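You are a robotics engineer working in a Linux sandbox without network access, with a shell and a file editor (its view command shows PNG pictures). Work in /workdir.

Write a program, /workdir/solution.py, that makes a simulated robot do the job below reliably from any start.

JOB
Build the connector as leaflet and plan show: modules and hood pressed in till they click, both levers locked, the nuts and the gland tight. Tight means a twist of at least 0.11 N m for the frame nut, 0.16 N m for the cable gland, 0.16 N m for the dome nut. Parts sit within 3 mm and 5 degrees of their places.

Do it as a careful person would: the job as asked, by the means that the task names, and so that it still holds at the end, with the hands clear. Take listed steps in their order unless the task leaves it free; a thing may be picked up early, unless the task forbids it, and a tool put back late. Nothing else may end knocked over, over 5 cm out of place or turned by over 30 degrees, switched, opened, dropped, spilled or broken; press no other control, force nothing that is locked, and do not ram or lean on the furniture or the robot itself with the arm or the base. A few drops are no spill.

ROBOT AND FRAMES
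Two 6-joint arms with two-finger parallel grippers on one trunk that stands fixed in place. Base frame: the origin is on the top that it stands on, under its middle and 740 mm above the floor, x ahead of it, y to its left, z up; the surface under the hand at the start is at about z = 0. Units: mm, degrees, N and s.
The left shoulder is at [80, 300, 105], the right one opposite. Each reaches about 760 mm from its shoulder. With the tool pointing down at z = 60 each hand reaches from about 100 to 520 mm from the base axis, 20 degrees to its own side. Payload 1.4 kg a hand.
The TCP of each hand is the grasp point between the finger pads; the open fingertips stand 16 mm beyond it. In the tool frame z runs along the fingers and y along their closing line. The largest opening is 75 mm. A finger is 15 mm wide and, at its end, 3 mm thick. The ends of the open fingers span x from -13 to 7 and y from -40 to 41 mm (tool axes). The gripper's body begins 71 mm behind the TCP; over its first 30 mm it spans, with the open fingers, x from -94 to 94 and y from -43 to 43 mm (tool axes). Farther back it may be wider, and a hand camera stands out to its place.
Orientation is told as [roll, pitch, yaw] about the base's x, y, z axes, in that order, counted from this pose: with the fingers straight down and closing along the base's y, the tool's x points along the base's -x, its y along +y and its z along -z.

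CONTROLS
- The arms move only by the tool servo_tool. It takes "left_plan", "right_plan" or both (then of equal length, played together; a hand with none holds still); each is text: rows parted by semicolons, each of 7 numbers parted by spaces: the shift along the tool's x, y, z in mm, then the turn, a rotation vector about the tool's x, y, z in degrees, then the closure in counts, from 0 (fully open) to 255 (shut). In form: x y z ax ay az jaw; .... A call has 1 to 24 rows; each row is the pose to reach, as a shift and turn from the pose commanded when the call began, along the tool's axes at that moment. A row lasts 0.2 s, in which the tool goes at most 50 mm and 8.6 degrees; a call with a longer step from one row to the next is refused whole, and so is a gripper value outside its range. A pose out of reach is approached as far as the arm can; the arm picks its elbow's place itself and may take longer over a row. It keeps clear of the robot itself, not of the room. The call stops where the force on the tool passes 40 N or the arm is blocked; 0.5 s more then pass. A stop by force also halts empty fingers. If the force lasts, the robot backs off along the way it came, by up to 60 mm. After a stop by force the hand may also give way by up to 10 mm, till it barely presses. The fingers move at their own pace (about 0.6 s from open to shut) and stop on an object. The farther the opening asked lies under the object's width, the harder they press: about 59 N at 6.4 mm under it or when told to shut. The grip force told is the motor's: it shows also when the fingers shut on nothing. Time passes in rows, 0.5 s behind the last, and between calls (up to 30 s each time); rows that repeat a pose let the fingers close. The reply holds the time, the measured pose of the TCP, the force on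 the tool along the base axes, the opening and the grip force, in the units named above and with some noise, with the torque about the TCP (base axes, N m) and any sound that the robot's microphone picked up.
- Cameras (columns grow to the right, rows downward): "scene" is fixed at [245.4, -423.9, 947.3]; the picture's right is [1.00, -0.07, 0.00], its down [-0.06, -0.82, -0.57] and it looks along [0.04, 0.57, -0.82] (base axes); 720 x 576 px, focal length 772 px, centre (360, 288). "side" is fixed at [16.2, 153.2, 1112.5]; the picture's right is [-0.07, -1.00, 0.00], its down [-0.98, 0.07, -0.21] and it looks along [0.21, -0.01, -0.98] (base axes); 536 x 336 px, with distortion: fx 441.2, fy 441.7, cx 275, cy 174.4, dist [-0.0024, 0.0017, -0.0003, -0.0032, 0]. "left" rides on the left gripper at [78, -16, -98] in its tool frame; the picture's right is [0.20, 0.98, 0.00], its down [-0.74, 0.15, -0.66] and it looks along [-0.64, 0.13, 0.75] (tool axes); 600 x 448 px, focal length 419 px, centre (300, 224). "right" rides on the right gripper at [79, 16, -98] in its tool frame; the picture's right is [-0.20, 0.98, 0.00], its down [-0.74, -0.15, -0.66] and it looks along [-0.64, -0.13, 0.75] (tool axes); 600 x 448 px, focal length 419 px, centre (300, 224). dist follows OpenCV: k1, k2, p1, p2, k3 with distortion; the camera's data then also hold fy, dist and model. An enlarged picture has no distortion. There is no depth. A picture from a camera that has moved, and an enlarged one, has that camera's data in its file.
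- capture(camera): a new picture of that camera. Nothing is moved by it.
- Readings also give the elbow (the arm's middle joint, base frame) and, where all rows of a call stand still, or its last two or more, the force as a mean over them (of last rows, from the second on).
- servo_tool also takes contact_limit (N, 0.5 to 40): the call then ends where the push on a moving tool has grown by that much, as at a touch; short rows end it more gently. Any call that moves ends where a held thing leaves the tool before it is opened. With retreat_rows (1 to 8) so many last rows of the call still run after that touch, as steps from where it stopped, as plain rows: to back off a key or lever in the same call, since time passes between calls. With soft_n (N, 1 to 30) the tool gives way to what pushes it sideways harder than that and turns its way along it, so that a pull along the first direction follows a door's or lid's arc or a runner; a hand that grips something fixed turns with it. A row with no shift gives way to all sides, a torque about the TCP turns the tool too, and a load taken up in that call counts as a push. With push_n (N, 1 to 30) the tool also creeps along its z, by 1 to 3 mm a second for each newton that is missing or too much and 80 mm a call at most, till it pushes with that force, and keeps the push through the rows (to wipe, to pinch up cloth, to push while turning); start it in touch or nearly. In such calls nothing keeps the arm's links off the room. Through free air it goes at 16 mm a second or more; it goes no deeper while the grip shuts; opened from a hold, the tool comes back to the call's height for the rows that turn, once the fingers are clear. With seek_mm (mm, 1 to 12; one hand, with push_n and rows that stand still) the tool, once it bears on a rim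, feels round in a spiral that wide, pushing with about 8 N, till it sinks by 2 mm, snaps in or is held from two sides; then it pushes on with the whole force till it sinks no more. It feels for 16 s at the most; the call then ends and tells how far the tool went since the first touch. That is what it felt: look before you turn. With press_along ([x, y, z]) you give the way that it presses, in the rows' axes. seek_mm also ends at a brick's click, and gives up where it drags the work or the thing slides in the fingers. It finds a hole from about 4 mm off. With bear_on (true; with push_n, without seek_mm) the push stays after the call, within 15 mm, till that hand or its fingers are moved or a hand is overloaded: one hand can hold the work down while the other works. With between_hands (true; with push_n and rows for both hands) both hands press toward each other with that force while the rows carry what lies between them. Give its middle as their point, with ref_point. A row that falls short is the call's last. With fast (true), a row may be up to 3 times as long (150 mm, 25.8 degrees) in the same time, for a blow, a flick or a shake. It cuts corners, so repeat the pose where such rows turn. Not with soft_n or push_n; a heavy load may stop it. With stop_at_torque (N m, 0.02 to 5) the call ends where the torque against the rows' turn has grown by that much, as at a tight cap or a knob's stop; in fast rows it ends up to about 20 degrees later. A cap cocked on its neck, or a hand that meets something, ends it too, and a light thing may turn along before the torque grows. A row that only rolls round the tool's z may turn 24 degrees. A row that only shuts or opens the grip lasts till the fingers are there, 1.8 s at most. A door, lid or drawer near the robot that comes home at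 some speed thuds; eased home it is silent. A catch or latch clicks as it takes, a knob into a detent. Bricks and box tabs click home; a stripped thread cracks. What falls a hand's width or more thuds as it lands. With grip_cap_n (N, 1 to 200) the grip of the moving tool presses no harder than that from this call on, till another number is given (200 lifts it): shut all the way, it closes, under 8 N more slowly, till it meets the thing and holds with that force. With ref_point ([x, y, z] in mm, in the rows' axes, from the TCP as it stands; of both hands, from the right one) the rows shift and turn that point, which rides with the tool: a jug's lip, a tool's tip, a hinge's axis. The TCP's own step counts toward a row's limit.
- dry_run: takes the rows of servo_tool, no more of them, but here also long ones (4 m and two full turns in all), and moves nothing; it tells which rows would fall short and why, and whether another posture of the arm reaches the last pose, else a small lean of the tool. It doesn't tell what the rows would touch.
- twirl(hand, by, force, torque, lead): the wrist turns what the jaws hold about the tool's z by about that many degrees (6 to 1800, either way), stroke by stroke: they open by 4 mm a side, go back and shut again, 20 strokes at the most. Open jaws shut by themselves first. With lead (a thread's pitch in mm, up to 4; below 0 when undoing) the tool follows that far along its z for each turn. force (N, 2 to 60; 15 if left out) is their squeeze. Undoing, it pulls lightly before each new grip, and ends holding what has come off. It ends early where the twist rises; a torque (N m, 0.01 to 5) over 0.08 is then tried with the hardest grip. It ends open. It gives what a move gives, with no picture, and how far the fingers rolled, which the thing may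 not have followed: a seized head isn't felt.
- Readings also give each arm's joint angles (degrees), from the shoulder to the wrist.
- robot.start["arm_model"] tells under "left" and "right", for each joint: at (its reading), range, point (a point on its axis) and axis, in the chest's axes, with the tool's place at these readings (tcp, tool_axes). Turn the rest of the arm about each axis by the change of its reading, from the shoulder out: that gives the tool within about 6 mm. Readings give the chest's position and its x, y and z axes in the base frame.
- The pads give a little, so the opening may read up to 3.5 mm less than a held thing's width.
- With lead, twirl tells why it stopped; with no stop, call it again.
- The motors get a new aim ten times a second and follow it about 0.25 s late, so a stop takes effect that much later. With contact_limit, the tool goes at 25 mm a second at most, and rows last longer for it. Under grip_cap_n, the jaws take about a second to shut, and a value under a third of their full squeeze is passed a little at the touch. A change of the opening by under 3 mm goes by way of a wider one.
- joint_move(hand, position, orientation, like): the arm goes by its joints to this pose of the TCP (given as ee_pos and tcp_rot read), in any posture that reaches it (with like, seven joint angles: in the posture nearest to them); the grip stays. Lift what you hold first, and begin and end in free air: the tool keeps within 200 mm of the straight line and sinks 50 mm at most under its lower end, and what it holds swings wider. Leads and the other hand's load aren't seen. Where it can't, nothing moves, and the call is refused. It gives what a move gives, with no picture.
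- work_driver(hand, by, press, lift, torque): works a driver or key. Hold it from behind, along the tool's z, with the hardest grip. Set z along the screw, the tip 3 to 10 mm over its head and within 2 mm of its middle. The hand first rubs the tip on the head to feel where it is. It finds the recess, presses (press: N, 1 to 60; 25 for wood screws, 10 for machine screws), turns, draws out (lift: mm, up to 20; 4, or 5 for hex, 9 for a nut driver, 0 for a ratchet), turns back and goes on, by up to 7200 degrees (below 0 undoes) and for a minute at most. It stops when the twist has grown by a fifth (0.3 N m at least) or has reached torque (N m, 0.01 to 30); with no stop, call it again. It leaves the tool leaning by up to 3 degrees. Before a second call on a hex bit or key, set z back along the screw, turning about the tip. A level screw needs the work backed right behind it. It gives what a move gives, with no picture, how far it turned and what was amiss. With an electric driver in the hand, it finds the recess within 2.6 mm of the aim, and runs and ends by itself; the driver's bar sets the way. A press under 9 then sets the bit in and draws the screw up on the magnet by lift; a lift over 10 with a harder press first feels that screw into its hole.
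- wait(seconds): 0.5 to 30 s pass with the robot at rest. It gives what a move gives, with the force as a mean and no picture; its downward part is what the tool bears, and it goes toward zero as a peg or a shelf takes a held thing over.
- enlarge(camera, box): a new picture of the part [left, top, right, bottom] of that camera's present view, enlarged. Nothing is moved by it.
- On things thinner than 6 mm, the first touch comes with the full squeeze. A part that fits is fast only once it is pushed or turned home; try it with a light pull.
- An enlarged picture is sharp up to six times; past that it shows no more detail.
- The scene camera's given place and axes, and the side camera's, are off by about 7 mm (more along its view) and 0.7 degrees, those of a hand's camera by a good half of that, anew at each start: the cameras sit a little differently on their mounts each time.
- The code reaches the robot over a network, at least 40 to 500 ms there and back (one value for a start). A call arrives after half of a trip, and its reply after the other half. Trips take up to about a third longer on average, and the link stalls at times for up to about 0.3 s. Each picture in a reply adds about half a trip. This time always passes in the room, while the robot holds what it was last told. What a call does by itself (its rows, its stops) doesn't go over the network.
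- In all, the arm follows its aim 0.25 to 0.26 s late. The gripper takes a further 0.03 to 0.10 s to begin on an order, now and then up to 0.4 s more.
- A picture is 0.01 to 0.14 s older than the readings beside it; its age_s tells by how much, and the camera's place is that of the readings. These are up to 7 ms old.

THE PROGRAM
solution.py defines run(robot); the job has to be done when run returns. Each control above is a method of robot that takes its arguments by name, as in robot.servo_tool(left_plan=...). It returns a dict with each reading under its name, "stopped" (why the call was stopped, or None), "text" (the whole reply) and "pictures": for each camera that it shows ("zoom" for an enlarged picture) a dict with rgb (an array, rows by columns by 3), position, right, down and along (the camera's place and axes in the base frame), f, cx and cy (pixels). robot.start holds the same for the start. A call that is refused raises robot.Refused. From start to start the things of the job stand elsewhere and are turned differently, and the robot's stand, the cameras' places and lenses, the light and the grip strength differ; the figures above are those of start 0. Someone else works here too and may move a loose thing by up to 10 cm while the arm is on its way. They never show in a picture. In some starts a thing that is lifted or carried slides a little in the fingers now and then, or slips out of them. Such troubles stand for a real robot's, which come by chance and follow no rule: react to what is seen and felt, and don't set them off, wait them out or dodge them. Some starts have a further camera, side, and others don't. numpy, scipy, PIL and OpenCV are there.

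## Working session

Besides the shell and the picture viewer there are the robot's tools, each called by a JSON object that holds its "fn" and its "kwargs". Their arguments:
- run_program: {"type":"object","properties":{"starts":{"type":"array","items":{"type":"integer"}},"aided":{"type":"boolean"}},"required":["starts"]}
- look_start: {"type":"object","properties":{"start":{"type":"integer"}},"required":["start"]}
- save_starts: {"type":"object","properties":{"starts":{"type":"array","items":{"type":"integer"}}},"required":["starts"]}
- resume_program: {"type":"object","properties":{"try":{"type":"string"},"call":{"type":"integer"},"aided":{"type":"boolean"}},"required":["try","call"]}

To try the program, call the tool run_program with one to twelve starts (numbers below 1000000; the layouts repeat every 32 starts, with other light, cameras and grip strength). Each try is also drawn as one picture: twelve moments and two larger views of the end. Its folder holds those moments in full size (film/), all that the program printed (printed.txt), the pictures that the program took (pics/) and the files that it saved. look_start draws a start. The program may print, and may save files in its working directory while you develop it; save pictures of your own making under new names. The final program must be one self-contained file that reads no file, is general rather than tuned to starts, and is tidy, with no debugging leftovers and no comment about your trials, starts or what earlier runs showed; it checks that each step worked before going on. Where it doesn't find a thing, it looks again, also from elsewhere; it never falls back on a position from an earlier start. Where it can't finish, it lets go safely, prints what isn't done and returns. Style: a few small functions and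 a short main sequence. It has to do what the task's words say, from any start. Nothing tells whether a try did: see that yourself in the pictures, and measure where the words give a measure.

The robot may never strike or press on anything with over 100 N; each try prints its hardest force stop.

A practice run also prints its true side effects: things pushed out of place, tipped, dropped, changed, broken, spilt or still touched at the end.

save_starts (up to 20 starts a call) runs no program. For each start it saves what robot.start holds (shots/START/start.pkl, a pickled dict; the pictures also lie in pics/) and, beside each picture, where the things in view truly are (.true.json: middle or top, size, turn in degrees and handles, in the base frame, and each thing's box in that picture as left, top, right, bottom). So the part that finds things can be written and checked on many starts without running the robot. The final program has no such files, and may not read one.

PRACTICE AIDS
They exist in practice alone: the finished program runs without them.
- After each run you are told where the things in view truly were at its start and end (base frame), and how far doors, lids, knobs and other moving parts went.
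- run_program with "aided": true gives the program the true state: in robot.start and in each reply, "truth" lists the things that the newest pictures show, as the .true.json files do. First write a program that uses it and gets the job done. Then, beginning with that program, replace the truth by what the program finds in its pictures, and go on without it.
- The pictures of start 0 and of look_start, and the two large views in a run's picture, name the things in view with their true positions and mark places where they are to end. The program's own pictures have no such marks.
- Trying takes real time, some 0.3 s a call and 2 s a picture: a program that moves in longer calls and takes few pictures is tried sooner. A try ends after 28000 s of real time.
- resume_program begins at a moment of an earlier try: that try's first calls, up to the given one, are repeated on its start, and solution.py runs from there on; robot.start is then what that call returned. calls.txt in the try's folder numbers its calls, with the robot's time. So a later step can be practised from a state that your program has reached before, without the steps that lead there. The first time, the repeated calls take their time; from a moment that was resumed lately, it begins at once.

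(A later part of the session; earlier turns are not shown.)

```bash
cd /workdir && cat src/a_geometry.py src/b_view.py
```

```text
"""Build the modular connector with two arms and their hand cameras.

Every part is found by fitting its edges in the pictures. The same fits, on the fixed base, correct
the arms' readings. Poses are 4 x 4 matrices in the robot's frame; units are mm, degrees and N.
"""
import math
from collections import namedtuple
from functools import cached_property, lru_cache
from itertools import product

import cv2
import numpy as np
from numpy.linalg import inv, norm
from scipy.spatial import ConvexHull
from scipy.spatial.distance import cdist


class Trouble(Exception):
    """A step did not work."""


# ---------------------------------------------------------------- geometry

def pose(x=0, y=0, z=0, rx=0, ry=0, rz=0):
    """A shift and a rotation vector as a matrix."""
    angle = math.hypot(rx, ry, rz) or 1e-12
    a, b, c = float(rx) / angle, float(ry) / angle, float(rz) / angle
    s, k = math.sin(math.radians(angle)), 1 - math.cos(math.radians(angle))
    return np.array([(1 - k * (b * b + c * c), k * a * b - s * c, k * a * c + s * b, x),
                     (k * a * b + s * c, 1 - k * (a * a + c * c), k * b * c - s * a, y),
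                     (k * a * c - s * b, k * b * c + s * a, 1 - k * (a * a + b * b), z), (0, 0, 0, 1.0)])


def gap(A, B):
    """The shift and rotation vector that lead from A to B, in A's axes."""
    D = inv(A) @ B
    axis = np.array([D[2, 1] - D[1, 2], D[0, 2] - D[2, 0], D[1, 0] - D[0, 1]]) / 2
    sine = math.hypot(*axis) or 1e-12
    angle = math.atan2(sine, D.trace() / 2 - 1)
    turn = cv2.Rodrigues(D[:3, :3])[0].ravel() if angle > 3 else axis * angle / sine
    return np.concatenate([D[:3, 3], np.degrees(turn)])


def apply(T, points):
    return np.asarray(points, float) @ T[:3, :3].T + T[:3, 3]


def unit(v):
    return v / norm(v, axis=-1, keepdims=True)


def about(point, turn):
    """The motion that turns by a rotation vector about a point."""
    return pose(*point, *turn) @ pose(*-np.asarray(point, float))


def carry(T):
    """The matrix that takes a small shift and turn from T's axes to the outer ones."""
    A = np.zeros((6, 6))
    A[:3, :3] = A[3:, 3:] = T[:3, :3]
    x, y, z = np.radians(T[:3, 3])
    A[:3, 3:] = np.array([(0, -z, y), (z, 0, -x), (-y, x, 0)]) @ T[:3, :3]
    return A


def heading(T):
    return np.degrees(np.arctan2(T[1, 0], T[0, 0]))


def upright(T, z=0):
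    """The pose on a level surface that is nearest to T."""
    return pose(T[0, 3], T[1, 3], z, rz=heading(T))


def ranked(entries):
    """The entries by their first item, the highest first."""
    return sorted(entries, key=lambda entry: -entry[0])


def rect(x, y, z, at=(0, 0)):
    return np.array([[at[0] + i * x / 2, at[1] + j * y / 2, z] for i, j in ((1, 1), (-1, 1), (-1, -1), (1, -1))])


def ring(d, z, at=(0, 0), n=24):
    a = np.arange(n) * 2 * np.pi / n
    return np.c_[at[0] + d / 2 * np.cos(a), at[1] + d / 2 * np.sin(a), np.full(n, z)]


def box(x, y, z0, z1, at=(0, 0)):
    return np.r_[rect(x, y, z0, at), rect(x, y, z1, at)]


def rod(d, z0, z1, at=(0, 0), n=24):
    return np.r_[ring(d, z0, at, n), ring(d, z1, at, n)]


class Shape:
    """Convex solids and flat marks, with points along their edges; plain solids have no such points."""

    def __init__(self, solids=(), marks=(), plain=(), step=2.0):
        self.solids = [np.asarray(points, float) for points in (*solids, *plain)]
        hulls = [ConvexHull(points) for points in self.solids]
        self.planes = [np.unique(hull.equations.round(5), axis=0) for hull in hulls]
        lines = []
        for hull in hulls[:len(solids)]:
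            for i, neighbours in enumerate(hull.neighbors):
                for j in neighbours[neighbours > i]:
                    n1, n2 = hull.equations[[i, j], :3]
                    if n1 @ n2 < 0.9999:
                        ends = hull.points[np.intersect1d(hull.simplices[i], hull.simplices[j])]
                        lines.append((*ends, n1, n2, n1 @ n2 < 0.85))
        for points in marks:
            n = unit(np.cross(points[1] - points[0], points[2] - points[1]))
            lines += [(a, b, n, n, True) for a, b in zip(points, np.roll(points, -1, 0))]
        rows = [np.zeros((0, 13))]
        for a, b, n1, n2, sharp in lines:
            count = max(1, round(norm(b - a) / step))
            along = (np.arange(count)[:, None] + 0.5) / count
            rows.append(np.c_[a + (b - a) * along, np.tile(np.r_[unit(b - a), n1, n2, sharp], (count, 1))])
        self.edges = np.vstack(rows)  # point, direction, both faces' normals, sharp or not

    def plus(self, other, T):
        """This shape with another one set at T."""
        both, edges = Shape(), other.edges.copy()
        edges[:, :12] = (edges[:, :12].reshape(-1, 3) @ T[:3, :3].T).reshape(-1, 12)
        edges[:, :3] += T[:3, 3]
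        both.solids = self.solids + [apply(T, points) for points in other.solids]
        both.planes = self.planes + [planes @ inv(T) for planes in other.planes]
        both.edges = np.vstack([self.edges, edges])
        return both

    @cached_property
    def bounds(self):
        """A ball around each solid: middles and radii."""
        middles = np.array([points.mean(0) for points in self.solids])
        return middles, np.array([cdist([m], points).max() for m, points in zip(middles, self.solids)])

    def distance(self, points, most=120):
        """How far the points lie outside the shape, at least; no more than most is told."""
        middles, radii = self.bounds
        near = [self.planes[k] for k in np.flatnonzero(cdist(middles, points).min(1) - radii < most)]
        planes = np.vstack([(0, 0, 0, most), *near])
        starts = np.cumsum([0, 1] + [len(faces) for faces in near])[:-1]
        return np.maximum.reduceat(planes[:, :3] @ points.T + planes[:, 3:], starts).min(0)

    def hides(self, eye, points):
        hidden, (middles, radii) = np.zeros(len(points), bool), self.bounds
        ahead = (middles - eye) @ unit(points - eye).T
        passes = ((middles - eye) ** 2).sum(1)[:, None] - ahead ** 2 < radii[:, None] ** 2
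        for k in np.flatnonzero(passes.any(1)):
            planes, rays = self.planes[k], np.flatnonzero(passes[k])
            a = planes[:, :3] @ points[rays].T + planes[:, 3:] + 0.05
            b = (planes[:, :3] @ eye + planes[:, 3] + 0.05)[:, None]
            t = a / (a - b + 1e-12)
            enter = np.where(a > 0, np.where(b > 0, 9, t), 0).max(0)
            hidden[rays] |= enter < np.where((b > 0) & (a <= 0), t, 1).min(0)
        return hidden

    def outline(self, eye):
        """The edge points that show from the eye."""
        edges = self.edges
        sight = unit(eye - edges[:, :3])
        f1, f2 = (sight * edges[:, 6:9]).sum(1), (sight * edges[:, 9:12]).sum(1)
        edges = edges[np.where(edges[:, 12] > 0, np.maximum(f1, f2) > 0.12, f1 * f2 < 0)]
        return edges[~self.hides(eye, edges[:, :3])]


# ---------------------------------------------------------------- pictures

class View:
    """A hand camera's picture, with the camera's pose and the shapes that hide parts of it."""

    def __init__(self, picture, camera):
        self.rgb, self.f, self.camera = picture['rgb'], picture['f'], camera
        self.centre = np.array([picture['cx'], picture['cy']]) - 0.5
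        self.size = np.array(self.rgb.shape[1::-1])
        self.tone = cv2.GaussianBlur(np.sqrt(self.rgb.astype(np.float32) * 255), (0, 0), 0.8)
        self.free = np.ones(self.rgb.shape[:2], bool)
        self.hiders = Shape()

    @property
    def eye(self):
        return self.camera[:3, 3]

    def shrunk(self, by):
        """The same view with fewer pixels."""
        cx, cy = (self.centre + 0.5) / by
        small = cv2.resize(self.rgb, None, fx=1 / by, fy=1 / by, interpolation=cv2.INTER_AREA)
        view = View({'rgb': small, 'f': self.f / by, 'cx': cx, 'cy': cy}, self.camera)
        view.free, view.hiders = cv2.resize(np.uint8(self.free), view.size) > 0, self.hiders
        return view

    def pixels(self, points):
        p = (points - self.eye) @ self.camera[:3, :3]
        return p[..., :2] / np.maximum(p[..., 2:], 1) * self.f + self.centre

    def ground(self, pixel, z=0):
        """Where a pixel's ray reaches the height z."""
        ray = self.camera[:3, :3] @ (*(pixel - self.centre), self.f)
        return self.eye + ray * (z - self.eye[2]) / min(ray[2], -10)

    def cover(self, shape, T=np.eye(4), grow=0):
        """The pixels that a shape covers."""
        mask, seen = np.zeros(self.free.shape, np.uint8), inv(self.camera) @ T
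        for solid in shape.solids:
            p = apply(seen, solid)
            if p[:, 2].min() > 5:
                corners = (p[:, :2] / p[:, 2:] * self.f + self.centre).clip(-9000, 9000)
                cv2.fillConvexPoly(mask, cv2.convexHull(corners.round().astype(np.int32)), 1)
        return cv2.dilate(mask, np.ones((2 * grow + 1,) * 2, np.uint8)) > 0

    def edges(self, shape, T):
        """The shape's edge points that no solid hides."""
        edges = shape.outline(apply(inv(T), self.eye))
        return edges[~self.hiders.hides(self.eye, apply(T, edges[:, :3]))] if self.hiders.solids else edges

    def samples(self, edges, T):
        """Those of the edge points that are in the picture: as they are, as pixels, and the normals there."""
        points = apply(T, edges[:, :3])
        at = self.pixels(points)
        along = self.pixels(points + 0.1 * edges[:, 3:6] @ T[:3, :3].T) - at
        ok = (at > 3).all(1) & (at < self.size - 4).all(1)
        ok &= norm(along, axis=1) * norm(points - self.eye, axis=1) / self.f > 0.02
        ok[ok] = self.free[at[ok, 1].astype(int), at[ok, 0].astype(int)]
        return edges[ok, :3], at[ok], unit(along[ok])[:, ::-1] * [1, -1]

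    def match(self, at, normals, reach):
        """How far along each normal the picture's nearest clear edge lies, and how sure that is."""
        steps = np.arange(-reach - 2, reach + 3)
        line = at[:, None] + steps[None, :, None] * normals[:, None]
        aside = (normals[:, ::-1] * [1, -1])[:, None]
        tones = sum(cv2.remap(self.tone, np.float32(line + side * aside), None, cv2.INTER_LINEAR,
                              borderMode=cv2.BORDER_REPLICATE) for side in (-1.2, 0, 1.2))
        slope = np.sqrt((tones[:, 2:] - tones[:, :-2]) ** 2 @ np.ones(3)) / 6
        a, b, c = slope[:, :-2], slope[:, 1:-1], slope[:, 2:]
        merit = ((b >= a) & (b > c)) * b / (b + 8) * np.exp(-0.7 * (steps[2:-2] / reach) ** 2)
        best = np.arange(len(at)), merit.argmax(1)
        a, b, c = a[best], b[best], c[best]
        offset = best[1] - reach + np.clip(0.5 * (a - c) / np.minimum(a - 2 * b + c, -1e-6), -0.5, 0.5)
        return offset, np.where(merit[best] > 0, b * b / (b * b + 25), 0)

    @cached_property
    def slopes(self):
        """The products of the picture's slopes: xx, xy and yy."""
        gx, gy = (cv2.Sobel(self.tone, -1, i, 1 - i, scale=1 / 8) for i in (1, 0))
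        return [square @ np.ones(3, np.float32) for square in (gx * gx, gx * gy, gy * gy)]

    @cached_property
    def edge_maps(self):
        """How strong an edge there is near each pixel, for twelve directions."""
        xx, xy, yy = self.slopes
        power, spread = (xx + yy) / (xx + yy + 30) * self.free, cv2.magnitude(xx - yy, 2 * xy) + 1e-6
        cosine, sine, maps = (xx - yy) / spread, 2 * xy / spread, []
        for k in range(12):
            facing = cv2.addWeighted(cosine, math.cos(k * math.pi / 6) / 2, sine, math.sin(k * math.pi / 6) / 2, 0.5)
            maps.append(cv2.GaussianBlur(cv2.dilate(power * cv2.pow(facing, 8), np.ones((3, 3))), (0, 0), 1.2))
        return np.array(maps)

    def slide(self, shape, T, reach):
        """Shift the shape over the table, by reach at most, to where its edges fit best; give score and pose."""
        points, _, normals = self.samples(self.edges(shape, T), T)
        if len(points) < 10:
            return 0, T
        keep = np.linspace(0, len(points) - 1, min(len(points), 100)).astype(int)
        bins = np.int32(np.round(np.arctan2(normals[keep, 1], normals[keep, 0]) * 12 / np.pi)) % 12
        steps = np.linspace(-reach, reach, int(0.7 * reach * self.f / norm(T[:3, 3] - self.eye)) | 3)
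        shifts = np.stack(np.meshgrid(steps, steps, 0), -1).reshape(-1, 3)
        x, y, z = np.float32(shifts @ self.camera[:3, :3]).T[..., None] + np.float32(
            apply(inv(self.camera) @ T, points[keep])).T[:, None]
        u, v = (np.int32(w / z * np.float32(self.f) + np.float32(c + 0.5)).clip(0, n - 1)
                for w, c, n in zip((x, y), self.centre, self.size.tolist()))
        scores = self.edge_maps.take((bins * self.size[1] + v) * self.size[0] + u).mean(1)
        return scores.max(), pose(*shifts[scores.argmax()]) @ T

    def fit(self, shape, T, prior, reaches=(8, 6, 4, 3, 2, 2), home=None):
        """Fit the shape's edges, held to home (else T) by the information matrix prior.

        Gives the pose, the share of the edges that were found and the picture's information on the pose.
        """
        home = T if home is None else home
        for turn, reach in enumerate(reaches):
            if turn % 3 == 0:
                edges = self.edges(shape, T)
            points, at, normals = self.samples(edges, T)
            if len(points) < 10:
                return T, 0, np.zeros((6, 6))
            offset, sure = self.match(at, normals, reach)
            seen = inv(self.camera) @ T
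            p = apply(seen, points)
            shift = np.column_stack([normals, -(normals * p[:, :2]).sum(1) / p[:, 2]]) * self.f / p[:, 2:] @ seen[:3, :3]
            J, x, pull = np.hstack([shift, np.radians(np.cross(points, shift))]), np.zeros(6), prior @ gap(home, T)
            for _ in range(4):
                weight = sure / (1 + ((offset - J @ x) / (0.3 * reach)) ** 2) ** 2 / (0.7 * reach) ** 2
                info = J.T * weight @ J
                x = np.linalg.solve(info + prior, J.T * weight @ offset - pull)
            T = T @ pose(*x)
        return T, (sure * np.exp(-((offset - J @ x) / 1.2) ** 2)).sum() / (len(offset) + 5), info


def leeway(sigmas, T=np.eye(4)):
    """The information matrix for a pose T whose shifts and turns, in the outer axes, have these spreads."""
    turn = np.zeros((6, 6))
    turn[:3, :3] = turn[3:, 3:] = T[:3, :3]
    return turn.T / np.square(sigmas) @ turn
```

```bash
cd /workdir && cat src/c_shapes.py src/d_arm.py
```

```text
# ---------------------------------------------------------------- the things, each in its own frame

def lever_shape():
    """The open lever at the base's left end, in the base's frame: two cheeks with hooks, and the bar."""
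    plate = ((39.3, 42), (46, 35.5), (97.7, 32), (101, 42), (84.5, 62.5), (70, 65.7), (43.5, 48))
    hook = ((70, 65.7), (59.7, 74.3), (63.5, 77), (84.5, 62.5))
    bar = ((103.5, 27.5), (110, 36.5), (96, 46.5), (89.5, 37.5))
    cheeks = [[(i * x, y, z) for x in (28, 30) for y, z in outline] for i in SIDES for outline in (plate, hook)]
    return Shape([*cheeks, [(29 * i, y, z) for i in SIDES for y, z in bar]])


def lever_pose(side, raised):
    return pose(rz=90 - 90 * side) @ about((0, 45, 42), (raised, 0, 0))


def base_shape(left=0, right=0):
    """The base with its levers raised by so much."""
    return BASE.plus(LEVER, lever_pose(1, left)).plus(LEVER, lever_pose(-1, right))


def module_shape(diameters, contacts):
    rings = [ring(d, 35.8, at, 8 if d < 5 else 14) for d in diameters for at in contacts]
    return Shape([box(14.1, 30.6, 0, 35.8)], rings, step=1.5)


def board_shape(width, run, height, depth):
    """A leaning board, from the middle of its front foot."""
    face = np.array([(0, width / 2, 0), (0, -width / 2, 0), (run, -width / 2, height), (run, width / 2, height)])
    return Shape(marks=[face], plain=[np.r_[face, rect(1, width, 0, (depth, 0))]], step=6)


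SIDES = (1, -1)
SLOTS = 17 * (np.arange(6) - 2.5)
STUD = 63.6
PLATE, HOLDER_SIZE = (108.7, 239.3, 8), (200, 60, 17.5)
BASE = Shape([box(108.7, 239.3, 0, 8), box(41.7, 147.9, 58, 65.5),
              *[rod(9.8, 8, 8.8, (i * 44, j * 108.9), 16) for i, j in product(SIDES, SIDES)],
              *[rod(4, 65.5, 81.5, (0, j * STUD), 12) for j in SIDES]],
             [rect(13.7, 59.7, 8, (-43, 0)), rect(38, 107, 65.5), rect(48.5, 154.2, 58)],
             [box(48.5, 154.2, 8, 58)], step=3)
LEVER = lever_shape()
HOUSING = Shape(plain=[box(61, 170, 8, 78), box(61, 220, 27, 62), box(15, 62, 7, 8, (-43, 0))])  # the base but its plate
FEET = Shape(plain=[box(76, 205, 0, 3, (60, 300 * side)) for side in SIDES])
HOLDER = Shape([box(200, 60, 0, 17.5)], [rect(16.9, 33, 17.5, (32 * k, 0)) for k in np.arange(6) - 2.5], step=3)
LEAFLET, PLAN = board_shape(420, 135, 265, 193), board_shape(270, 90, 179, 143)
FRAME = Shape([box(36.7, 102.2, 0, 22), *[box(19.6, 21.1, 11, 13.5, (0, j * 61.65)) for j in SIDES]],
              [*[rect(32.4, 16, 22, (0, y)) for y in SLOTS], *[ring(7, 13.5, (0, j * STUD), 12) for j in SIDES]])
NUT = Shape([rod(14, 0.4, 12.1), rod(16.4, 12.1, 25.1)],
            [ring(7.85, 26.1, n=16), ring(14.3, 26.1), ring(7.85, 0, n=16)[::-1]], step=1.5)
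POWER = module_shape((6, 7.85), [(0, 8.7 * j) for j in (-1, 0, 1)])
AIR = module_shape((7.6, 9.3), [(0, 6.54 * j) for j in SIDES])
SIGNAL = module_shape((2.3, 4.1), [(3.62 * i, 4.36 * (j - 2.5)) for i in SIDES for j in range(6)])
HOOD = Shape([box(50.2, 154, 0, 59.5), rod(39.2, 59.5, 64.5),
              *[apply(pose(0, j * 45, 13.4, ry=90 * i), rod(5.3, 25.1, 30.5, n=12)) for i, j in product(SIDES, SIDES)]],
             [ring(24.7, 64.5)], step=3)
GLAND = Shape([rod(23, 0, 7.4), apply(pose(rz=30), rod(36.5, 7.4, 18.7, n=6)), rod(27.05, 18.7, 30)],
              [ring(25.2, 31.1), ring(21.1, 31.1), ring(19.15, 30), ring(19.15, 0)[::-1]])
BUNG = Shape([rod(17.9, 0.6, 20.4), rod(13.05, 20.4, 39)], step=1.5)
DOME = Shape([rod(35.9, 0.6, 15), np.r_[ring(33.3, 19), ring(24.2, 22.1)]],
             [ring(15.2, 22.1), ring(27, 0)[::-1]], [rod(33.1, 15, 19)])
TABLE = Shape(plain=[box(3000, 3000, -200, 0)])
MAST = Shape(plain=[rod(108, 0, 68, n=12), rod(80, 68, 120, n=12), np.r_[ring(60, 120, n=8), ring(60, 650, (-150, 0), 8)]])
WALLS = Shape(plain=[box(100, 3000, 0, 1200, (500, 0)), box(3000, 100, 0, 1200, (0, -720))])  # in the base's frame


class Kind:
    """A sort of part. It looks the same after a turn by period about its axis.

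    Each grip is a width and a pose, along whose y the pads close; the first is the best. At the height clear
    above its seat the part touches nothing yet, and at the height release the fingers let it go.
    """

    def __init__(self, name, shape, colour, period, grips, clear, release):
        self.name, self.shape, self.colour, self.period, self.grips = name, shape, colour, period, grips
        self.clear, self.release = clear, release
        self.spins = np.array([pose(rz=a) for a in range(0, 360, 180 if period == 180 else 30)])
        self.corners = np.vstack(shape.solids)
        self.middle = np.array([0, 0, self.corners[:, 2].max() / 2])
        self.radius = norm(self.corners - self.middle, axis=1).max()
        self.rests = [self.laid(turn) for turn in (pose(), pose(ry=90), pose(rx=180), pose(rz=90) @ pose(rx=90))]
        self.rests = self.rests[:4 if period == 180 else 3]
        self.slants = [self.laid(turn) for turn in (pose(ry=20), pose(rx=20), pose(ry=45), pose(ry=68))]

    def laid(self, turn):
        """The part turned so, on the level z = 0, with its middle over the origin."""
        x, y, _ = apply(turn, self.middle)
        return pose(-x, -y, -apply(turn, self.corners)[:, 2].min()) @ turn


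MODULE_GRIPS = [(30.6, pose(z=26)), (14, pose(z=26, rz=90)), (30.6, pose(z=14)),
                *[(35.8, pose(3, 0, 18, rx=90 * side)) for side in SIDES]]
KINDS = {kind.name: kind for kind in (
    Kind('hood', HOOD, 'grey', 180, [(50.2, pose(0, y, 36, rz=90)) for y in (0, 20, -20)], 41, 1),
    Kind('frame', FRAME, 'grey', 180, [(36.7, pose(0, y, 16, rz=90)) for y in (0, 25, -25)], 19, 3.5),
    Kind('bung', BUNG, 'red', 1, [(12.8, pose(z=33)), (17.9, pose(z=12))], 25, 3),
    Kind('frame nut', NUT, 'brass', 1, [(16, pose(z=17))], 16, 5),
    Kind('air module', AIR, 'blue', 180, MODULE_GRIPS, 39, 11),
    Kind('signal module', SIGNAL, 'beige', 180, MODULE_GRIPS, 39, 11),
    Kind('power module', POWER, 'black', 180, MODULE_GRIPS, 39, 11),
    Kind('dome nut', DOME, 'black', 1, [(36, pose(z=13))], 34, 4),
    Kind('gland', GLAND, 'silver', 60, [(27, pose(z=29)), (34, pose(z=13))], 12, 3.8))}

# A finger's sections, from the tip back: z, least x, inner y and outer y (from the pad's face).
FINGER = np.array([(14.5, -5.9, 0, 2.8), (-12.4, -29.2, 0.8, 7.6), (-45, -58.9, 3, 21.2), (-66, -94, 3, 37)])


def finger_section(z, side, opening, count=2):
    back, inner, outer = (np.interp(-z, -FINGER[:, 0], FINGER[:, k]) for k in (1, 2, 3))
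    return [(x, side * (opening / 2 + y), z) for x in np.linspace(back, 6.3, count) for y in (inner, outer)]


@lru_cache(64)
def finger_shape(opening):
    """Both fingers and the body behind them, in the tool's frame; only the outline of their front parts is used for fits."""
    pieces = [finger_section(a, side, opening) + finger_section(b, side, opening)
              for a, b in zip(FINGER[:, 0], FINGER[1:, 0]) for side in SIDES]
    shape = Shape(pieces[:4], plain=[*pieces[4:], box(106, 100, -95, -66, (-41, 0))], step=1.5)
    shape.edges = shape.edges[(np.abs(shape.edges[:, 5]) > 0.1) | (shape.edges[:, 2] > 10)] * np.r_[np.ones(12), 0]
    return shape


@lru_cache(64)
def hand_balls(opening, side):
    """Balls (x, y, z, radius) that fill the fingers, the gripper's body and the camera, in the tool's frame."""
    fingers = [(*p, 0) for z in (16, 10, 3, -4, -12, -21, -32, -45, -55, -66) for i in SIDES
               for p in finger_section(z, i, opening, 3 + int((16 - z) / 10))]
    body = [(x, y, -84, 14) for x in range(-82, 9, 18) for y in (-31, -10, 10, 31)]
    camera = [(x, -16 * side, -104, 25 if x > 70 else 14) for x in (5, 30, 55, 80)]
    return np.array(fingers + body + camera + [(-44, 0, z, 38) for z in (-115, -145)], float)


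# ---------------------------------------------------------------- the arms

DOWN = np.diag([-1.0, 1, -1, 1])  # the tool with its fingers straight down
LIMITS = np.array([(-148, 173), (-88, 118), (20, 175), (-88, 88), (25, 155), (-118, 118)], float)
FOREARM = np.hypot(245, 60)
ERRORS = np.array([5, 5, 5, 1, 1, 1] + [2.5] * 6)  # spreads of the errors in an arm's foot and joints
SAG = np.array([0.8, 1.8, 1.8, 1.2, 1.2, 1.2])  # the most by which free joints lag behind their command


def link_frames(side, q):
    """Each joint's frame and the tool's, as the motors tell them."""
    frames = [pose(60, 300 * side, 64.1, rz=-side * q[0])]
    for step in (pose(20, 0, 40.9, ry=q[1]), pose(z=264, ry=q[2] - 90), pose(245, 0, 60, ry=q[3] - 90),
                 pose(z=-74, rx=side * (q[4] - 90)), pose(z=-35.3, rz=side * q[5]), pose(-44, 0, -131) @ DOWN):
        frames.append(frames[-1] @ step)
    return frames


def joint_angles(side, T):
    """The joint angles at which the motors tell the pose T; not a number where it is out of reach."""
    wrist = apply(T, (-44, 0, -166.3)) - (60, 300 * side, 105)
    azimuth = np.degrees(np.arctan2(wrist[1], wrist[0]))
    M = pose(rz=-azimuth) @ T @ DOWN
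    pitch, lean, roll = np.arctan2(M[0, 2], M[2, 2]), -np.arcsin(M[1, 2].clip(-1, 1)), np.arctan2(M[1, 0], M[1, 1])
    r, z = np.hypot(*wrist[:2]) - 20 + 74 * np.sin(pitch), wrist[2] + 74 * np.cos(pitch)
    d = np.hypot(r, z)
    if not 20 < d < 264 + FOREARM:
        return np.full(6, np.nan)
    shoulder = np.arctan2(r, z) - np.arccos((264 ** 2 + d * d - FOREARM ** 2) / (528 * d))
    elbow = np.pi - np.arccos((264 ** 2 + FOREARM ** 2 - d * d) / (528 * FOREARM)) + np.arctan2(60, 245)
    return np.r_[-side * azimuth, np.degrees(
        [shoulder, elbow, pitch + np.pi - shoulder - elbow, np.pi / 2 + side * lean, side * roll])]


def spare(q):
    """How far the joints stay from their limits; below zero where they cannot get there."""
    return -99 if np.isnan(q[0]) else min((q - LIMITS[:, 0]).min(), (LIMITS[:, 1] - q).min())


def camera_pose(picture):
    T = np.eye(4)
    u, _, v = np.linalg.svd(np.array([picture[key] for key in ('right', 'down', 'along')]).T)
    T[:3] = np.c_[u @ v, picture['position']]
    return T


class Arm:
    """One arm, driven in true poses: its readings are corrected by the errors that calibration finds."""

    def __init__(self, robot, name):
        self.robot, self.name, self.side = robot, name, 1 if name == 'left' else -1
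        self.errors = 0 * ERRORS
        self.jaw = 0
        self.load = None  # the part in the fingers
        self.table = None  # the table's colour in this arm's camera, once the arm is calibrated
        self.sounds = ''
        self.read(robot.start)
        self.aim = self.q  # the joint positions last commanded
        self.lens = robot.start['pictures'][name]
        self.mount = inv(self.told) @ camera_pose(self.lens)  # the camera in the tool's frame

    def read(self, reply):
        self.reply, self.sounds = reply, self.sounds + (reply.get('heard') or '')
        roll, pitch, yaw = self.reading('tcp_rot')
        self.told = pose(*self.reading('ee_pos'), rz=yaw) @ pose(ry=pitch) @ pose(rx=roll) @ DOWN
        self.q = joint_angles(self.side, self.told)
        self.opening, self.force = self.reading('grip_width'), np.array(self.reading('contact_force'))
        return reply

    def reading(self, name):
        return self.reply[f'{self.name}_{name}']

    def foot(self):
        place = pose(60, 300 * self.side)
        return place @ pose(*self.errors[:6]) @ inv(place)

    def frames(self, q):
        return self.foot() @ link_frames(self.side, q + self.errors[6:])

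    def tool(self, q=None):
        return self.frames(self.q if q is None else q)[-1]

    def effects(self, q):
        """How each of the errors shifts and turns the camera, in its own axes."""
        frames = self.frames(q)
        back = inv(frames[-1] @ self.mount)
        axes = ((5, -self.side), (4, 1), (4, 1), (4, 1), (3, self.side), (5, self.side))
        joints = [sign * carry(back @ frame)[:, k] for frame, (k, sign) in zip(frames, axes)]
        return np.column_stack([carry(back @ self.foot() @ pose(60, 300 * self.side)), *joints])

    def joints(self, T):
        return joint_angles(self.side, inv(self.foot()) @ T) - self.errors[6:]

    def balls(self, q, opening=None):
        """Balls that fill the hand, and others that fill the arm's links."""
        frames = self.frames(q)
        hand = hand_balls(round(self.opening if opening is None else opening), self.side)
        corners = frames[[0, 1, 2, 3, 4], :3, 3]
        links = np.vstack([np.linspace(a, b, n) for a, b, n in zip(corners, corners[1:], (2, 8, 8, 3))])
        return np.c_[apply(frames[-1], hand[:, :3]), hand[:, 3]], np.c_[links, np.full(len(links), 45)]

    def anchor(self):
        """Command the pose that the tool is at, which ends any push."""
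        self.aim, now = self.q, self.reading
        self.read(self.robot.joint_move(hand=self.name, position=now('ee_pos'), orientation=now('tcp_rot'),
                                        like=now('joint angles')))

    def drive(self, path, **options):
        """Command the joint positions, one a row; tell whether the last was reached without a stop."""
        for first in range(0, len(path), 24):
            origin, part = link_frames(self.side, self.aim)[-1], path[first:][:24]
            steps = [gap(origin, link_frames(self.side, q)[-1]) for q in part]
            rows = ';'.join(' '.join(f'{v:.3f}' for v in step) + f' {self.jaw}' for step in steps)
            reply = self.read(self.robot.servo_tool(**{self.name + '_plan': rows}, **options))
            self.aim = part[-1]
            note('drive', len(part), options, self.told[:3, 3], self.force, self.opening, extras(reply))
            if reply['stopped'] or 'push_n' in options or 'soft_n' in options:
                self.anchor()
            if reply['stopped']:
                return False
        return True

    def follow(self, corners, speed=220, **options):
        """Move through the joint positions, starting and ending gently."""
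        fine = np.vstack([np.linspace(a, b, 1 + 40 // len(corners) + 1) for a, b in zip([self.aim, *corners], corners)])
        poses = [link_frames(self.side, q)[-1] for q in fine]
        steps = [gap(a, b) for a, b in zip(poses, poses[1:])]
        rows = np.cumsum([0] + [max(norm(step[:3]) / speed * 5, norm(step[3:]) / 8, 1e-6) for step in steps])
        paces = np.ones(int(rows[-1]) + 1)
        if len(paces) > 3:
            paces = np.r_[0.3, 0.7, paces[2:], 0.7, 0.3]
        done = np.cumsum(paces) / paces.sum() * rows[-1]
        return self.drive(np.array([np.interp(done, rows, joint) for joint in fine.T]).T, **options)

    def trace(self, poses, speed=100, **options):
        """Move the tool through the poses, making up for what it now lags behind its command."""
        path = np.array([self.joints(T) for T in poses])
        if min(map(spare, path)) < min(0, spare(self.q)) - 1:
            raise Trouble(f'the {self.name} arm cannot reach a pose')
        return self.follow(path + np.clip(self.aim - self.q, -SAG, SAG), speed, **options)

    def line(self, T, speed=100, **options):
        start = self.tool()
        step = gap(start, T)
        return self.trace([start @ pose(*step * k / 6) for k in range(1, 7)], speed, **options)

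    def settle(self, T, within=0.5, tries=5):
        """Move to T and take up what the joints' friction leaves."""
        for _ in range(tries):
            miss = gap(self.tool(), T)
            if norm(miss[:3]) < within and norm(miss[3:]) < 2 * within:
                break
            self.line(T)

    def set_jaws(self, opening, **options):
        self.jaw = int(np.clip(round(255 * (1 - opening / 75)), 0, 255))
        self.drive([self.aim], **options)

    def look(self, at=None, radius=0):
        """A picture from the hand's camera; with a point, enlarged to show so much around it."""
        zoom, f, centre = 1, self.lens['f'], np.array([self.lens['cx'], self.lens['cy']])
        if at is not None:
            point = apply(inv(self.tool() @ self.mount), at)
            zoom = np.clip(centre[1] * point[2] / (f * radius), 1, 4)
        if zoom > 1.2:
            half = centre / zoom
            middle = np.clip(point[:2] / point[2] * f + centre, half, 2 * centre - half)
            frame = np.r_[middle - half, middle + half].round().astype(int).tolist()
            picture = self.robot.enlarge(camera=self.name, box=frame)['pictures']['zoom']
        else:
            picture = self.robot.capture(camera=self.name)['pictures'][self.name]
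        view = View(picture, self.tool() @ self.mount)
        view.arm, view.q, view.tool = self, self.q, self.tool()
        view.free = ~view.cover(finger_shape(round(self.opening)), view.tool, 3)
        return view

    def fit_mount(self):
        """Find where the camera truly sits, from the fingers' outline at several openings; tell whether it worked."""
        home, views = inv(self.mount), []
        for opening in (75, 40, 14):
            self.set_jaws(opening)
            picture = self.robot.capture(camera=self.name)['pictures'][self.name]
            views.append((View(picture, np.eye(4)), finger_shape(self.opening)))
        T, shares = fit_fingers(views, home)
        note('mount', self.name, np.array(shares), gap(home, T))
        if min(shares) > 0.55:
            self.mount = inv(T)
        return min(shares) > 0.55


def fit_fingers(views, home):
    """The tool's pose before the camera, near home, and the share of the fingers' edges that fit in each view."""
    prior, shares = leeway([4, 4, 4, 0.3, 0.3, 0.3]), []
    small, fingers = views[0][0].shrunk(2), views[0][1]
    T = max((small.fit(fingers, pose(*shift) @ home, prior, (12, 8, 5, 3, 2), home)
             for shift in product((0, -5, 5), (0, -5, 5), (0, -6, 6))), key=lambda fit: fit[1])[0]
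    for view, fingers in views:
        T, share, info = view.fit(fingers, T, prior)
        prior = prior + 0.05 * info
        shares.append(share)
    return T, shares
```

```bash
cd /workdir && cat src/e_bench.py src/g_handle.py
```

```text
# ---------------------------------------------------------------- the bench: what stands where, and free ways

RAISED = np.array([0, 5, 75, 87, 90, 0.0])
PARKED = np.array([0, -12, 62, 45, 90, 0.0])
UNSURVEYED = Shape(plain=[box(2000, 2000, 0, 80), np.r_[rect(400, 1400, 0, (340, 0)), rect(300, 1400, 285, (390, 0))]])


class Thing:
    def __init__(self, name, shape, place):
        self.name, self.shape, self.pose = name, shape, place


class Part(Thing):
    """A part of the job; its pose is None while it is not known where it lies."""

    def __init__(self, kind, place=None):
        super().__init__(kind.name, kind.shape, place)
        self.kind = kind
        self.last = None  # where it was before it got lost
        self.in_hand = None  # its pose in the tool's frame while it is held
        self.taken = None  # the tool's pose at which it was picked up
        self.seat = None  # its pose in the base's frame once it is built in


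class Bench:
    def __init__(self, robot):
        self.robot = robot
        self.arms = [Arm(robot, 'left'), Arm(robot, 'right')]
        self.busy = None  # the arm that is at work
        self.table, self.base, self.holder, self.unsurveyed = Thing('table', TABLE, pose()), None, None, None
        self.fixtures = [self.table]  # the things that are not to be moved
        self.parts = []  # the parts of the job, wherever they are
        self.raised = {1: 0, -1: 0}  # how far the left lever and the right one are raised
        self.random = np.random.default_rng(0)

    def other(self, arm):
        return self.arms[arm is self.arms[0]]

    def able(self):
        """The arms that could be calibrated."""
        return [arm for arm in self.arms if arm.table is not None]

    def nearest(self):
        """The arm that stands nearest to the base."""
        return max(self.able(), key=lambda arm: arm.side * self.base.pose[1, 3])

    def heard(self, sound):
        return any(sound in arm.sounds for arm in self.arms)

    def listen(self):
        """Forget the sounds that were heard so far."""
        for arm in self.arms:
            arm.sounds = ''

    def obstacles(self, *but):
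        shape = MAST
        for thing in self.fixtures + self.parts:
            if thing not in but and thing.pose is not None and all(arm.load is not thing for arm in self.arms):
                shape = shape.plus(thing.shape, thing.pose)
        return shape

    def clearance(self, arm, q, obstacles, opening=None, other_q=None):
        """How far the arm stays from the obstacles, the other arm and its own upper arm."""
        hand, links = arm.balls(q, opening)
        balls = np.vstack([hand, links[6:] - (0, 0, 0, 8)])
        others = np.vstack(self.other(arm).balls(self.other(arm).q if other_q is None else other_q))[-51:]
        return min((obstacles.distance(balls[:, :3]) - balls[:, 3]).min(), ball_gap(balls, others) - 10,
                   ball_gap(hand, links[:9]) + 10)

    def way(self, arm, goal):
        """Corners of a free way by the joints to the goal, or None."""
        obstacles = self.obstacles()

        def room(q):
            free = self.clearance(arm, q, obstacles)
            if arm.load:
                corners = apply(arm.tool(q) @ arm.load.in_hand, np.vstack(arm.load.shape.solids))
                free = min(free, obstacles.distance(corners).min())
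            return free

        def passable(a, b):
            count = int(np.abs((b - a) / [1.5, 2, 2, 3, 4, 5]).max()) + 2
            for q in self.random.permutation(np.linspace(a, b, count)):
                need = min(24, *(free - 1 + 0.3 * norm(q - end) for end, free in ends))
                if spare(q) < min(0, spare(arm.q)) or room(q) < need:
                    return False
            return True

        ends = [(q, room(q)) for q in (arm.q, goal)]
        lifts = np.outer((0, 6, 12, 20, 30, 45), (0, -1, -0.3, 0, 0, 0))
        ups, downs = ([q] + [up for up in q + lifts[1:] if passable(q, up)] for q in (arm.q, goal))
        ways = [[ups[min(k, len(ups) - 1)], downs[min(k, len(downs) - 1)]] for k in range(len(lifts))]
        for _ in range(150):
            up, down = self.random.choice(ups), self.random.choice(downs)
            ways.append([up, (up + down + 2 * RAISED) / 4 + self.random.normal(0, 20, 6), down])
        for stops in ways:
            if all(passable(a, b) for a, b in zip(stops, stops[1:])):
                return [*stops, goal]

    def go(self, arm, goal):
        for _ in range(3):
            corners = self.way(arm, goal)
            if corners is None:
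                break
            if not arm.follow(corners):
                raise Trouble(f'the {arm.name} arm was stopped on its way')
            if norm(gap(arm.tool(), arm.tool(goal))) < 20:
                return
            arm.anchor()
        raise Trouble(f'no free way for the {arm.name} arm')

    def call_up(self, arm):
        """Get the other arm out of this one's way."""
        self.busy = arm
        if np.abs(self.other(arm).q - PARKED).max() > 5:
            self.go(self.other(arm), PARKED)

    def viewpoints(self, arm, target, distances, slants=(0, 20, 40)):
        """Joint positions, free of obstacles, from which the camera sees the target past the fingers."""
        obstacles, aim = self.obstacles(), pose(rx=-12) @ inv(arm.mount)
        for distance, slant in product(distances, slants):
            for azimuth, roll in product(range(0, 360, 45 if slant else 360), range(0, 360, 30)):
                eye = pose(*target, rz=azimuth) @ pose(ry=slant) @ pose(z=distance, rz=roll) @ DOWN
                q = arm.joints(eye @ aim)
                if spare(q) > 3 and self.clearance(arm, q, obstacles, other_q=PARKED) > 25:
                    yield q


def ball_gap(a, b):
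    return (cdist(a[:, :3], b[:, :3]) - a[:, 3:] - b[:, 3]).min()


# ---------------------------------------------------------------- finding the base and calibrating on it

def blobs(mask, least):
    """The middles of a mask's patches, the largest first."""
    _, _, stats, middles = cv2.connectedComponentsWithStats(mask.astype(np.uint8))
    return [middles[k] for k in 1 + np.argsort(-stats[1:, 4]) if stats[k, 4] >= least]


def best_fit(view, shape, guesses, reach, sigmas, keep=3):
    """Slide each guess, fit the most likely ones and give the best as (pose, share, information)."""
    slid = sorted((view.slide(shape, T, reach) for T in guesses), key=lambda found: -found[0])
    fits = [view.fit(shape, T, leeway(sigmas, T), (8, 6, 4, 3, 3, 2, 2)) for _, T in slid[:keep]]
    return max(fits, key=lambda fit: fit[1], default=(None, 0, None))


def spot_base(view):
    """The base's pose, if its yellow strip leads to a good fit."""
    r, g, b = np.moveaxis(view.rgb.astype(float), 2, 0)
    for middle in blobs((g > 1.7 * b + 15) & (g > 0.7 * r) & (r > g) & view.free, 80)[:4]:
        guesses = [pose(*view.ground(middle, 8)[:2], rz=yaw) @ pose(43) for yaw in range(-90, 91, 5)]
        T, share, _ = best_fit(view, BASE, guesses, 24, (20, 20, 20, 4, 4, 4), keep=5)
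        note('base?', share, T[:3, 3], heading(T))
        if share > 0.5 and abs(T[2, 3]) < 45 and T[2, 2] > 0.97:
            return T


def find_base(bench):
    """Sweep both cameras over the middle of the table; the arms turn inward only, as a wall may be near."""
    for reach, turn, arm in product((5, 18, -8), (0, 25, 50), bench.arms):
        bench.call_up(arm)
        bench.go(arm, np.array([turn, reach, 83 - 0.7 * reach, 87, 58, 90]))
        T = spot_base(arm.look())
        if T is not None:
            return arm, T
    raise Trouble('the base was not found')


def varied(positions, count):
    """So many of the joint positions, as unlike each other as can be."""
    scaled = np.array(positions) / [25, 15, 15, 25, 20, 60]
    chosen = [0]
    while len(chosen) < min(count, len(positions)):
        chosen.append(cdist(scaled, scaled[chosen]).min(1).argmax())
    return [positions[k] for k in chosen]


def adjust(arms, marks, sightings):
    """Find the arms' errors and the marks' places that agree best with all sightings of the marks."""
    count = len(ERRORS)
    for _ in range(6):
        A = np.diag(1 / np.r_[ERRORS, ERRORS, [30] * 3 * len(marks)] ** 2)
        b = -A @ np.r_[arms[0].errors, arms[1].errors, np.zeros(3 * len(marks))]
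        for arm, q, mark, seen, info in sightings:
            camera = arm.tool(q) @ arm.mount
            miss, J = gap(camera, mark.pose @ inv(seen)), np.zeros((6, len(b)))
            J[:, count * arms.index(arm):][:, :count] = arm.effects(q)
            J[:, 2 * count + 3 * marks.index(mark):][:, :3] = -carry(inv(camera) @ mark.pose)[:, [0, 1, 5]]
            weighted = J.T @ info / np.sqrt(1 + miss @ info @ miss / 9)
            A, b = A + weighted @ J, b + weighted @ miss
        step = np.linalg.solve(A, b)
        for arm, change in zip(arms, step[:2 * count].reshape(2, -1)):
            arm.errors = arm.errors + change
        for mark, (x, y, yaw) in zip(marks, step[2 * count:].reshape(-1, 3)):
            mark.pose = mark.pose @ pose(x, y, rz=yaw)


def sighting(view, mark, guess, reach):
    """Measure a mark from a view: where it lies before the camera, and how that is to be weighed."""
    guesses = [guess @ pose(rz=yaw) for yaw in (-6, -3, 0, 3, 6)]
    T, share, info = best_fit(view, mark.shape, guesses, reach, (reach, reach, reach, 4, 4, 4))
    note('sighting', view.arm.name, mark.name, view.q, share, T is not None and gap(guess, T))
    if share < 0.45:
        return []
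    seen = inv(view.camera) @ T
    spread = carry(seen) @ inv(0.05 * info + leeway([30] * 6)) @ carry(seen).T + np.diag([0.5] * 3 + [0.15] * 3) ** 2
    return [(view.arm, view.q, mark, seen, inv(spread))]


def tour(bench, arm, marks):
    """Pictures of the marks from postures of the arm that are as unlike each other as can be."""
    bench.call_up(arm)
    for distances, slants in (((260, 350, 440), (0, 25, 45)), ((400, 500, 600), (45, 55, 65))):
        stands = [q for mark in marks for q in bench.viewpoints(arm, mark.pose[:3, 3], distances, slants)]
        if len(stands) > 30:
            break
    stands = varied([arm.q] + stands, 10)[1:]
    while stands:
        stands.sort(key=lambda q: np.abs(q - arm.q).max())
        corners = bench.way(arm, stands.pop(0))
        if corners and arm.follow(corners):
            yield arm.look()


def calibrate(bench):
    """Find the base, then look at it and at the holder beside it with each arm; give the pictures taken."""
    for arm in bench.arms:
        for turn in (0, 25, 50):
            bench.go(arm, RAISED + (turn, 0, 0, 0, 0, turn))
            if arm.fit_mount():
                break
        arm.set_jaws(0)
    first, seen = find_base(bench)
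    bench.base = Thing('base', base_shape(), upright(seen))
    bench.holder = Thing('holder', HOLDER, bench.base.pose @ pose(-20, -255, rz=90))
    bench.unsurveyed = Thing('unsurveyed', UNSURVEYED, bench.base.pose)
    marks, around = [bench.base, bench.holder], [Thing('walls', WALLS, bench.base.pose), bench.unsurveyed]
    bench.fixtures += marks + around
    views, sightings = [], sighting(first.look(), bench.base, seen, 10)
    for arm in (first, bench.other(first)):
        for view in tour(bench, arm, marks):
            show('cal', view)
            views.append(view)
            reach = 20 if sum(s[0] is arm for s in sightings) > 3 else 55
            for mark in marks:
                if len(view.samples(view.edges(mark.shape, mark.pose), mark.pose)[0]) > 130:
                    sightings += sighting(view, mark, mark.pose, reach)
            adjust(bench.arms, marks, sightings)
            for thing in around:
                thing.pose = bench.base.pose
        if sum(s[0] is arm for s in sightings) > 4:
            arm.table = table_shade([view for view in views if view.arm is arm])
        note('calibrated', arm.name, sum(s[0] is arm for s in sightings), arm.errors, bench.base.pose[:3, 3])
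    for view in views:
        view.camera = view.arm.tool(view.q) @ view.arm.mount
    return [view for view in views if view.arm in bench.able()]
# ---------------------------------------------------------------- planning moves

HOVER = 45
NO_WAY = (np.inf, None)
# A move: the tool's pose in the part's frame, the jaws' width on the part and around it, and the part's new pose.
Move = namedtuple('Move', 'arm part grasp jaws goal')


def best_of(entries):
    """The entry whose first item, its cost, is least."""
    return min(entries, key=lambda entry: entry[0], default=NO_WAY)


def leaning(lean, depth=8):
    """The tool at a grip, leaning about the line along which the fingers close, with their tips so far past it."""
    return pose(ry=lean) @ DOWN @ pose(z=depth - 16)


def slant(T):
    """How far the tool at T is from pointing down."""
    return math.degrees(math.acos(max(-1, min(1, -T[2, 2]))))


def strain(arm, T):
    """A cost for holding the tool at T; infinite where it cannot be done."""
    q = arm.joints(T) if slant(T) < 57 else [np.nan]
    return 6 / spare(q) + (abs(q[5]) + abs(q[4] - 90)) / 300 + slant(T) / 40 if spare(q) > 2 else np.inf


def effort(bench, arm, T, jaws, rise, obstacles):
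    """A cost for being at T with the fingers around something, and for getting there from behind and from above."""
    poses, free = (T, T @ pose(z=-HOVER), pose(z=rise) @ T), np.inf
    cost = max(strain(arm, stop) for stop in poses)
    if cost < np.inf:
        low, back, high = map(arm.joints, poses)
        for q, wide in ((low, 1), (low, 0), ((2 * low + back) / 3, 1), (back, 1), (high, 0)):
            free = min(free, bench.clearance(arm, q, obstacles, jaws[wide], PARKED))
            if free < 0.8:
                return np.inf
    return cost + 5 / free


def easiest(bench, arm, poses, jaws, rise, obstacles):
    """The least effort among the tool poses that strain the arm least, and which of them it is for."""
    strains, best = np.array([strain(arm, T) for T in poses]), NO_WAY
    for rank, k in enumerate(np.argsort(strains)):
        if strains[k] + 0.3 < best[0] and rank < (12 if best[0] < np.inf else 60):
            best = best_of([best, (effort(bench, arm, poses[k], jaws, rise, obstacles), k)])
    return best


def grasps(kind):
    """All ways to hold a part of this kind, as cost, pose and jaws."""
    for (k, (width, grip)), lean in product(enumerate(kind.grips), range(-180, 180, 9)):
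        for depth, slack in ((8, 10), (4, 10), (1, 10), (4, 5), (1, 5)):
            yield (8 - depth) / 3 + (10 - slack) / 2 + 2 * min(k, 2), grip @ leaning(lean, depth), (width, width + slack)


def plan_move(bench, part, goals, rise, *ignored):
    """The best move that takes a part to one of the goals, or None."""
    obstacles, spins, options, best = bench.obstacles(part, *ignored), part.kind.spins, [], NO_WAY
    goals = np.array([goal @ spin for goal, spin in product(goals, spins)]).reshape(-1, 4, 4)
    for arm, (cost, grasp, jaws) in product(bench.able(), grasps(part.kind)):
        if (goals[:, 2] @ grasp[:, 2] < -0.55).any():
            takes = part.pose @ spins @ grasp
            options.append((cost + min(strain(arm, T) for T in takes), cost, arm, grasp, jaws, takes))
    for least, cost, arm, grasp, jaws, takes in sorted(options, key=lambda option: option[0]):
        if least + 1.3 < best[0]:
            take, i = easiest(bench, arm, takes, jaws, HOVER, obstacles)
            if cost + take + 0.7 < best[0]:
                put, k = easiest(bench, arm, goals @ grasp, jaws, rise, obstacles)
                if cost + take + put < best[0]:
                    best = cost + take + put, Move(arm, part, spins[i] @ grasp, jaws, goals[k] @ inv(spins[i]))
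    return best[1]


def roomy_places(bench, part):
    """Free places on the table, within easy reach of the arm that is nearest to the base."""
    cells, foot = apply(bench.base.pose, CELLS), bench.nearest().frames(PARKED)[0, :3, 3]
    room = bench.obstacles(bench.table, part).distance(cells) - part.kind.radius
    merit = np.minimum(room, 70) - np.abs(norm(cells - foot, axis=1) - 330).clip(60) / 3
    merit[(np.abs(CELLS[:, :2]) > (200, 420)).any(1) | (cells[:, 0] < 110) | (room < 20)] = -np.inf
    for _ in range(12):
        if merit.max() > -50:
            yield cells[merit.argmax(), :2]
            merit[norm(cells - cells[merit.argmax()], axis=1) < 70] = -np.inf


def plan_hop(bench, part, *ignored):
    """A move that stands a part on a roomy place, or else lays it there so that it can be stood up; or None."""
    kind, obstacles = part.kind, bench.obstacles(part)
    places = [pose(*at, rz=yaw) for at, yaw in product(roomy_places(bench, part), range(0, 360, 45))]
    move = plan_move(bench, part, places[::2] + places[1::8], HOVER, *ignored)
    if move is None and part.pose[2, 2] < 0.7:
        width, grip = kind.grips[0]
        raises = [spin @ grip @ leaning(45, 1) for spin in kind.spins]
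        goals = [place @ rest for place, rest in product(places, kind.rests[1::2]) if any(
            effort(bench, arm, place @ rest @ G, (width, width + 10), HOVER, obstacles) < 6
            for arm, G in product(bench.able(), raises))]
        move = plan_move(bench, part, goals, HOVER, *ignored)
    return move


def plan_room(bench, part):
    """A move that takes away a neighbour that keeps the fingers from a part, or None."""
    near = sorted((other for other in bench.parts if other is not part and other.seat is None),
                  key=lambda other: norm(other.pose[:3, 3] - part.pose[:3, 3]) - other.kind.radius)[:3]
    for others in ([near[:1], near[1:2], near[2:], near] if near else ()):
        if plan_hop(bench, part, *others):
            return next(filter(None, (plan_hop(bench, other) for other in others)), None)


# ---------------------------------------------------------------- taking and carrying

def lose(part, why):
    part.last, part.pose, part.seat = part.pose, None, None
    raise Trouble(f'the {part.name} {why}')


def look_at_part(bench, arm, part):
    """Measure a part on the table anew."""
    view = arm.look(apply(part.pose, part.kind.middle), part.kind.radius + 25)
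    view.hiders = bench.obstacles(part)
    T, share, _ = best_fit(view, part.shape, [part.pose], 9, (5, 5, 2, 1.5, 1.5, 6))
    score = likeness(view, colours(view), part.kind, T, share)
    note('part', part.name, share, score, gap(part.pose, T))
    show('part', view, (part.shape, T))
    if score < 0.3:
        lose(part, 'is not where it was')
    part.pose = T


def take(bench, move):
    arm, part, (width, opened) = move.arm, move.part, move.jaws
    bench.call_up(arm)
    arm.set_jaws(width + 36)
    bench.go(arm, arm.joints(part.pose @ move.grasp @ pose(z=-HOVER)))
    look_at_part(bench, arm, part)
    arm.set_jaws(opened)
    T = part.pose @ move.grasp
    arm.settle(T @ pose(z=5 - HOVER), 2)
    arm.settle(T @ pose(z=-20), 1, 2)
    arm.settle(T, 0.7, 4)
    x, _, z, _, tilt, _ = miss = gap(T, arm.tool())
    note('grasp miss', miss, arm.force)
    if norm(miss[:3]) < 3:
        arm.set_jaws(0)
    note('gripped', arm.opening, width, gap(T, arm.tool()), arm.force)
    if abs(arm.opening - width + 1) > 3.8:
        arm.set_jaws(opened)
        arm.line(T @ pose(z=-HOVER))
        lose(part, 'was missed')
    part.in_hand, part.taken, arm.load = inv(move.grasp @ pose(x, 0, z, ry=tilt)), T, part
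    arm.line(pose(z=HOVER) @ T)


def look_at_load(view):
    """Measure how the part sits in the fingers."""
    arm, part, free = view.arm, view.arm.load, view.free
    view.free, view.hiders = np.ones_like(free), Shape().plus(finger_shape(round(arm.opening + 1)), view.tool)
    prior = leeway((2, 0.5, 1.5, 1, 3, 1), part.in_hand)
    guesses = [pose(z=-sunk) @ view.tool @ about((0, 0, 8), (0, tilt, 0)) @ part.in_hand
               for sunk, tilt in product((0, -2, 3, 6, 9, 12), (0, -6, 6))]
    fits = [view.fit(part.shape, T, prior, (8, 6, 4, 3, 2, 2)) for T in guesses]
    T, share, _ = max(fits, key=lambda fit: fit[1] + 0.03 * (fit is fits[0]))
    note('load', part.name, share, gap(view.tool @ part.in_hand, T), arm.opening)
    show('load', view, (part.shape, T))
    if share < 0.25 or arm.opening < 5:
        raise Trouble(f'the {part.name} has slipped')
    view.free, view.hiders, part.in_hand = free, Shape().plus(part.shape, T), inv(view.tool) @ T


def release(arm):
    """Open the fingers where they are and draw them back."""
    part, arm.load = arm.load, None
    part.pose = arm.tool() @ part.in_hand
    arm.set_jaws(arm.opening + 11)
    arm.line(arm.tool() @ pose(z=-HOVER))


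def set_down(bench, move):
    arm, part = move.arm, move.part
    bench.go(arm, arm.joints(pose(z=HOVER) @ move.goal @ inv(part.in_hand)))
    look_at_load(arm.look(apply(arm.tool() @ part.in_hand, part.kind.middle), part.kind.radius + 25))
    T = move.goal @ inv(part.in_hand)
    arm.settle(pose(z=8) @ T, 1.5, 3)
    arm.line(pose(z=-2) @ T, 40)
    release(arm)
    part.pose = move.goal


def recover(bench):
    """After some trouble: put a held part back where it was taken, or count it lost, and draw the hand back."""
    arm = bench.busy
    if arm and arm.load and arm.opening > 5:
        bench.go(arm, arm.joints(pose(z=HOVER) @ arm.load.taken))
        if arm.opening > 5:
            arm.line(arm.load.taken, 40, contact_limit=12)
            release(arm)
    if arm and arm.load:
        part, arm.load = arm.load, None
        part.last, part.pose = arm.tool(), None
```

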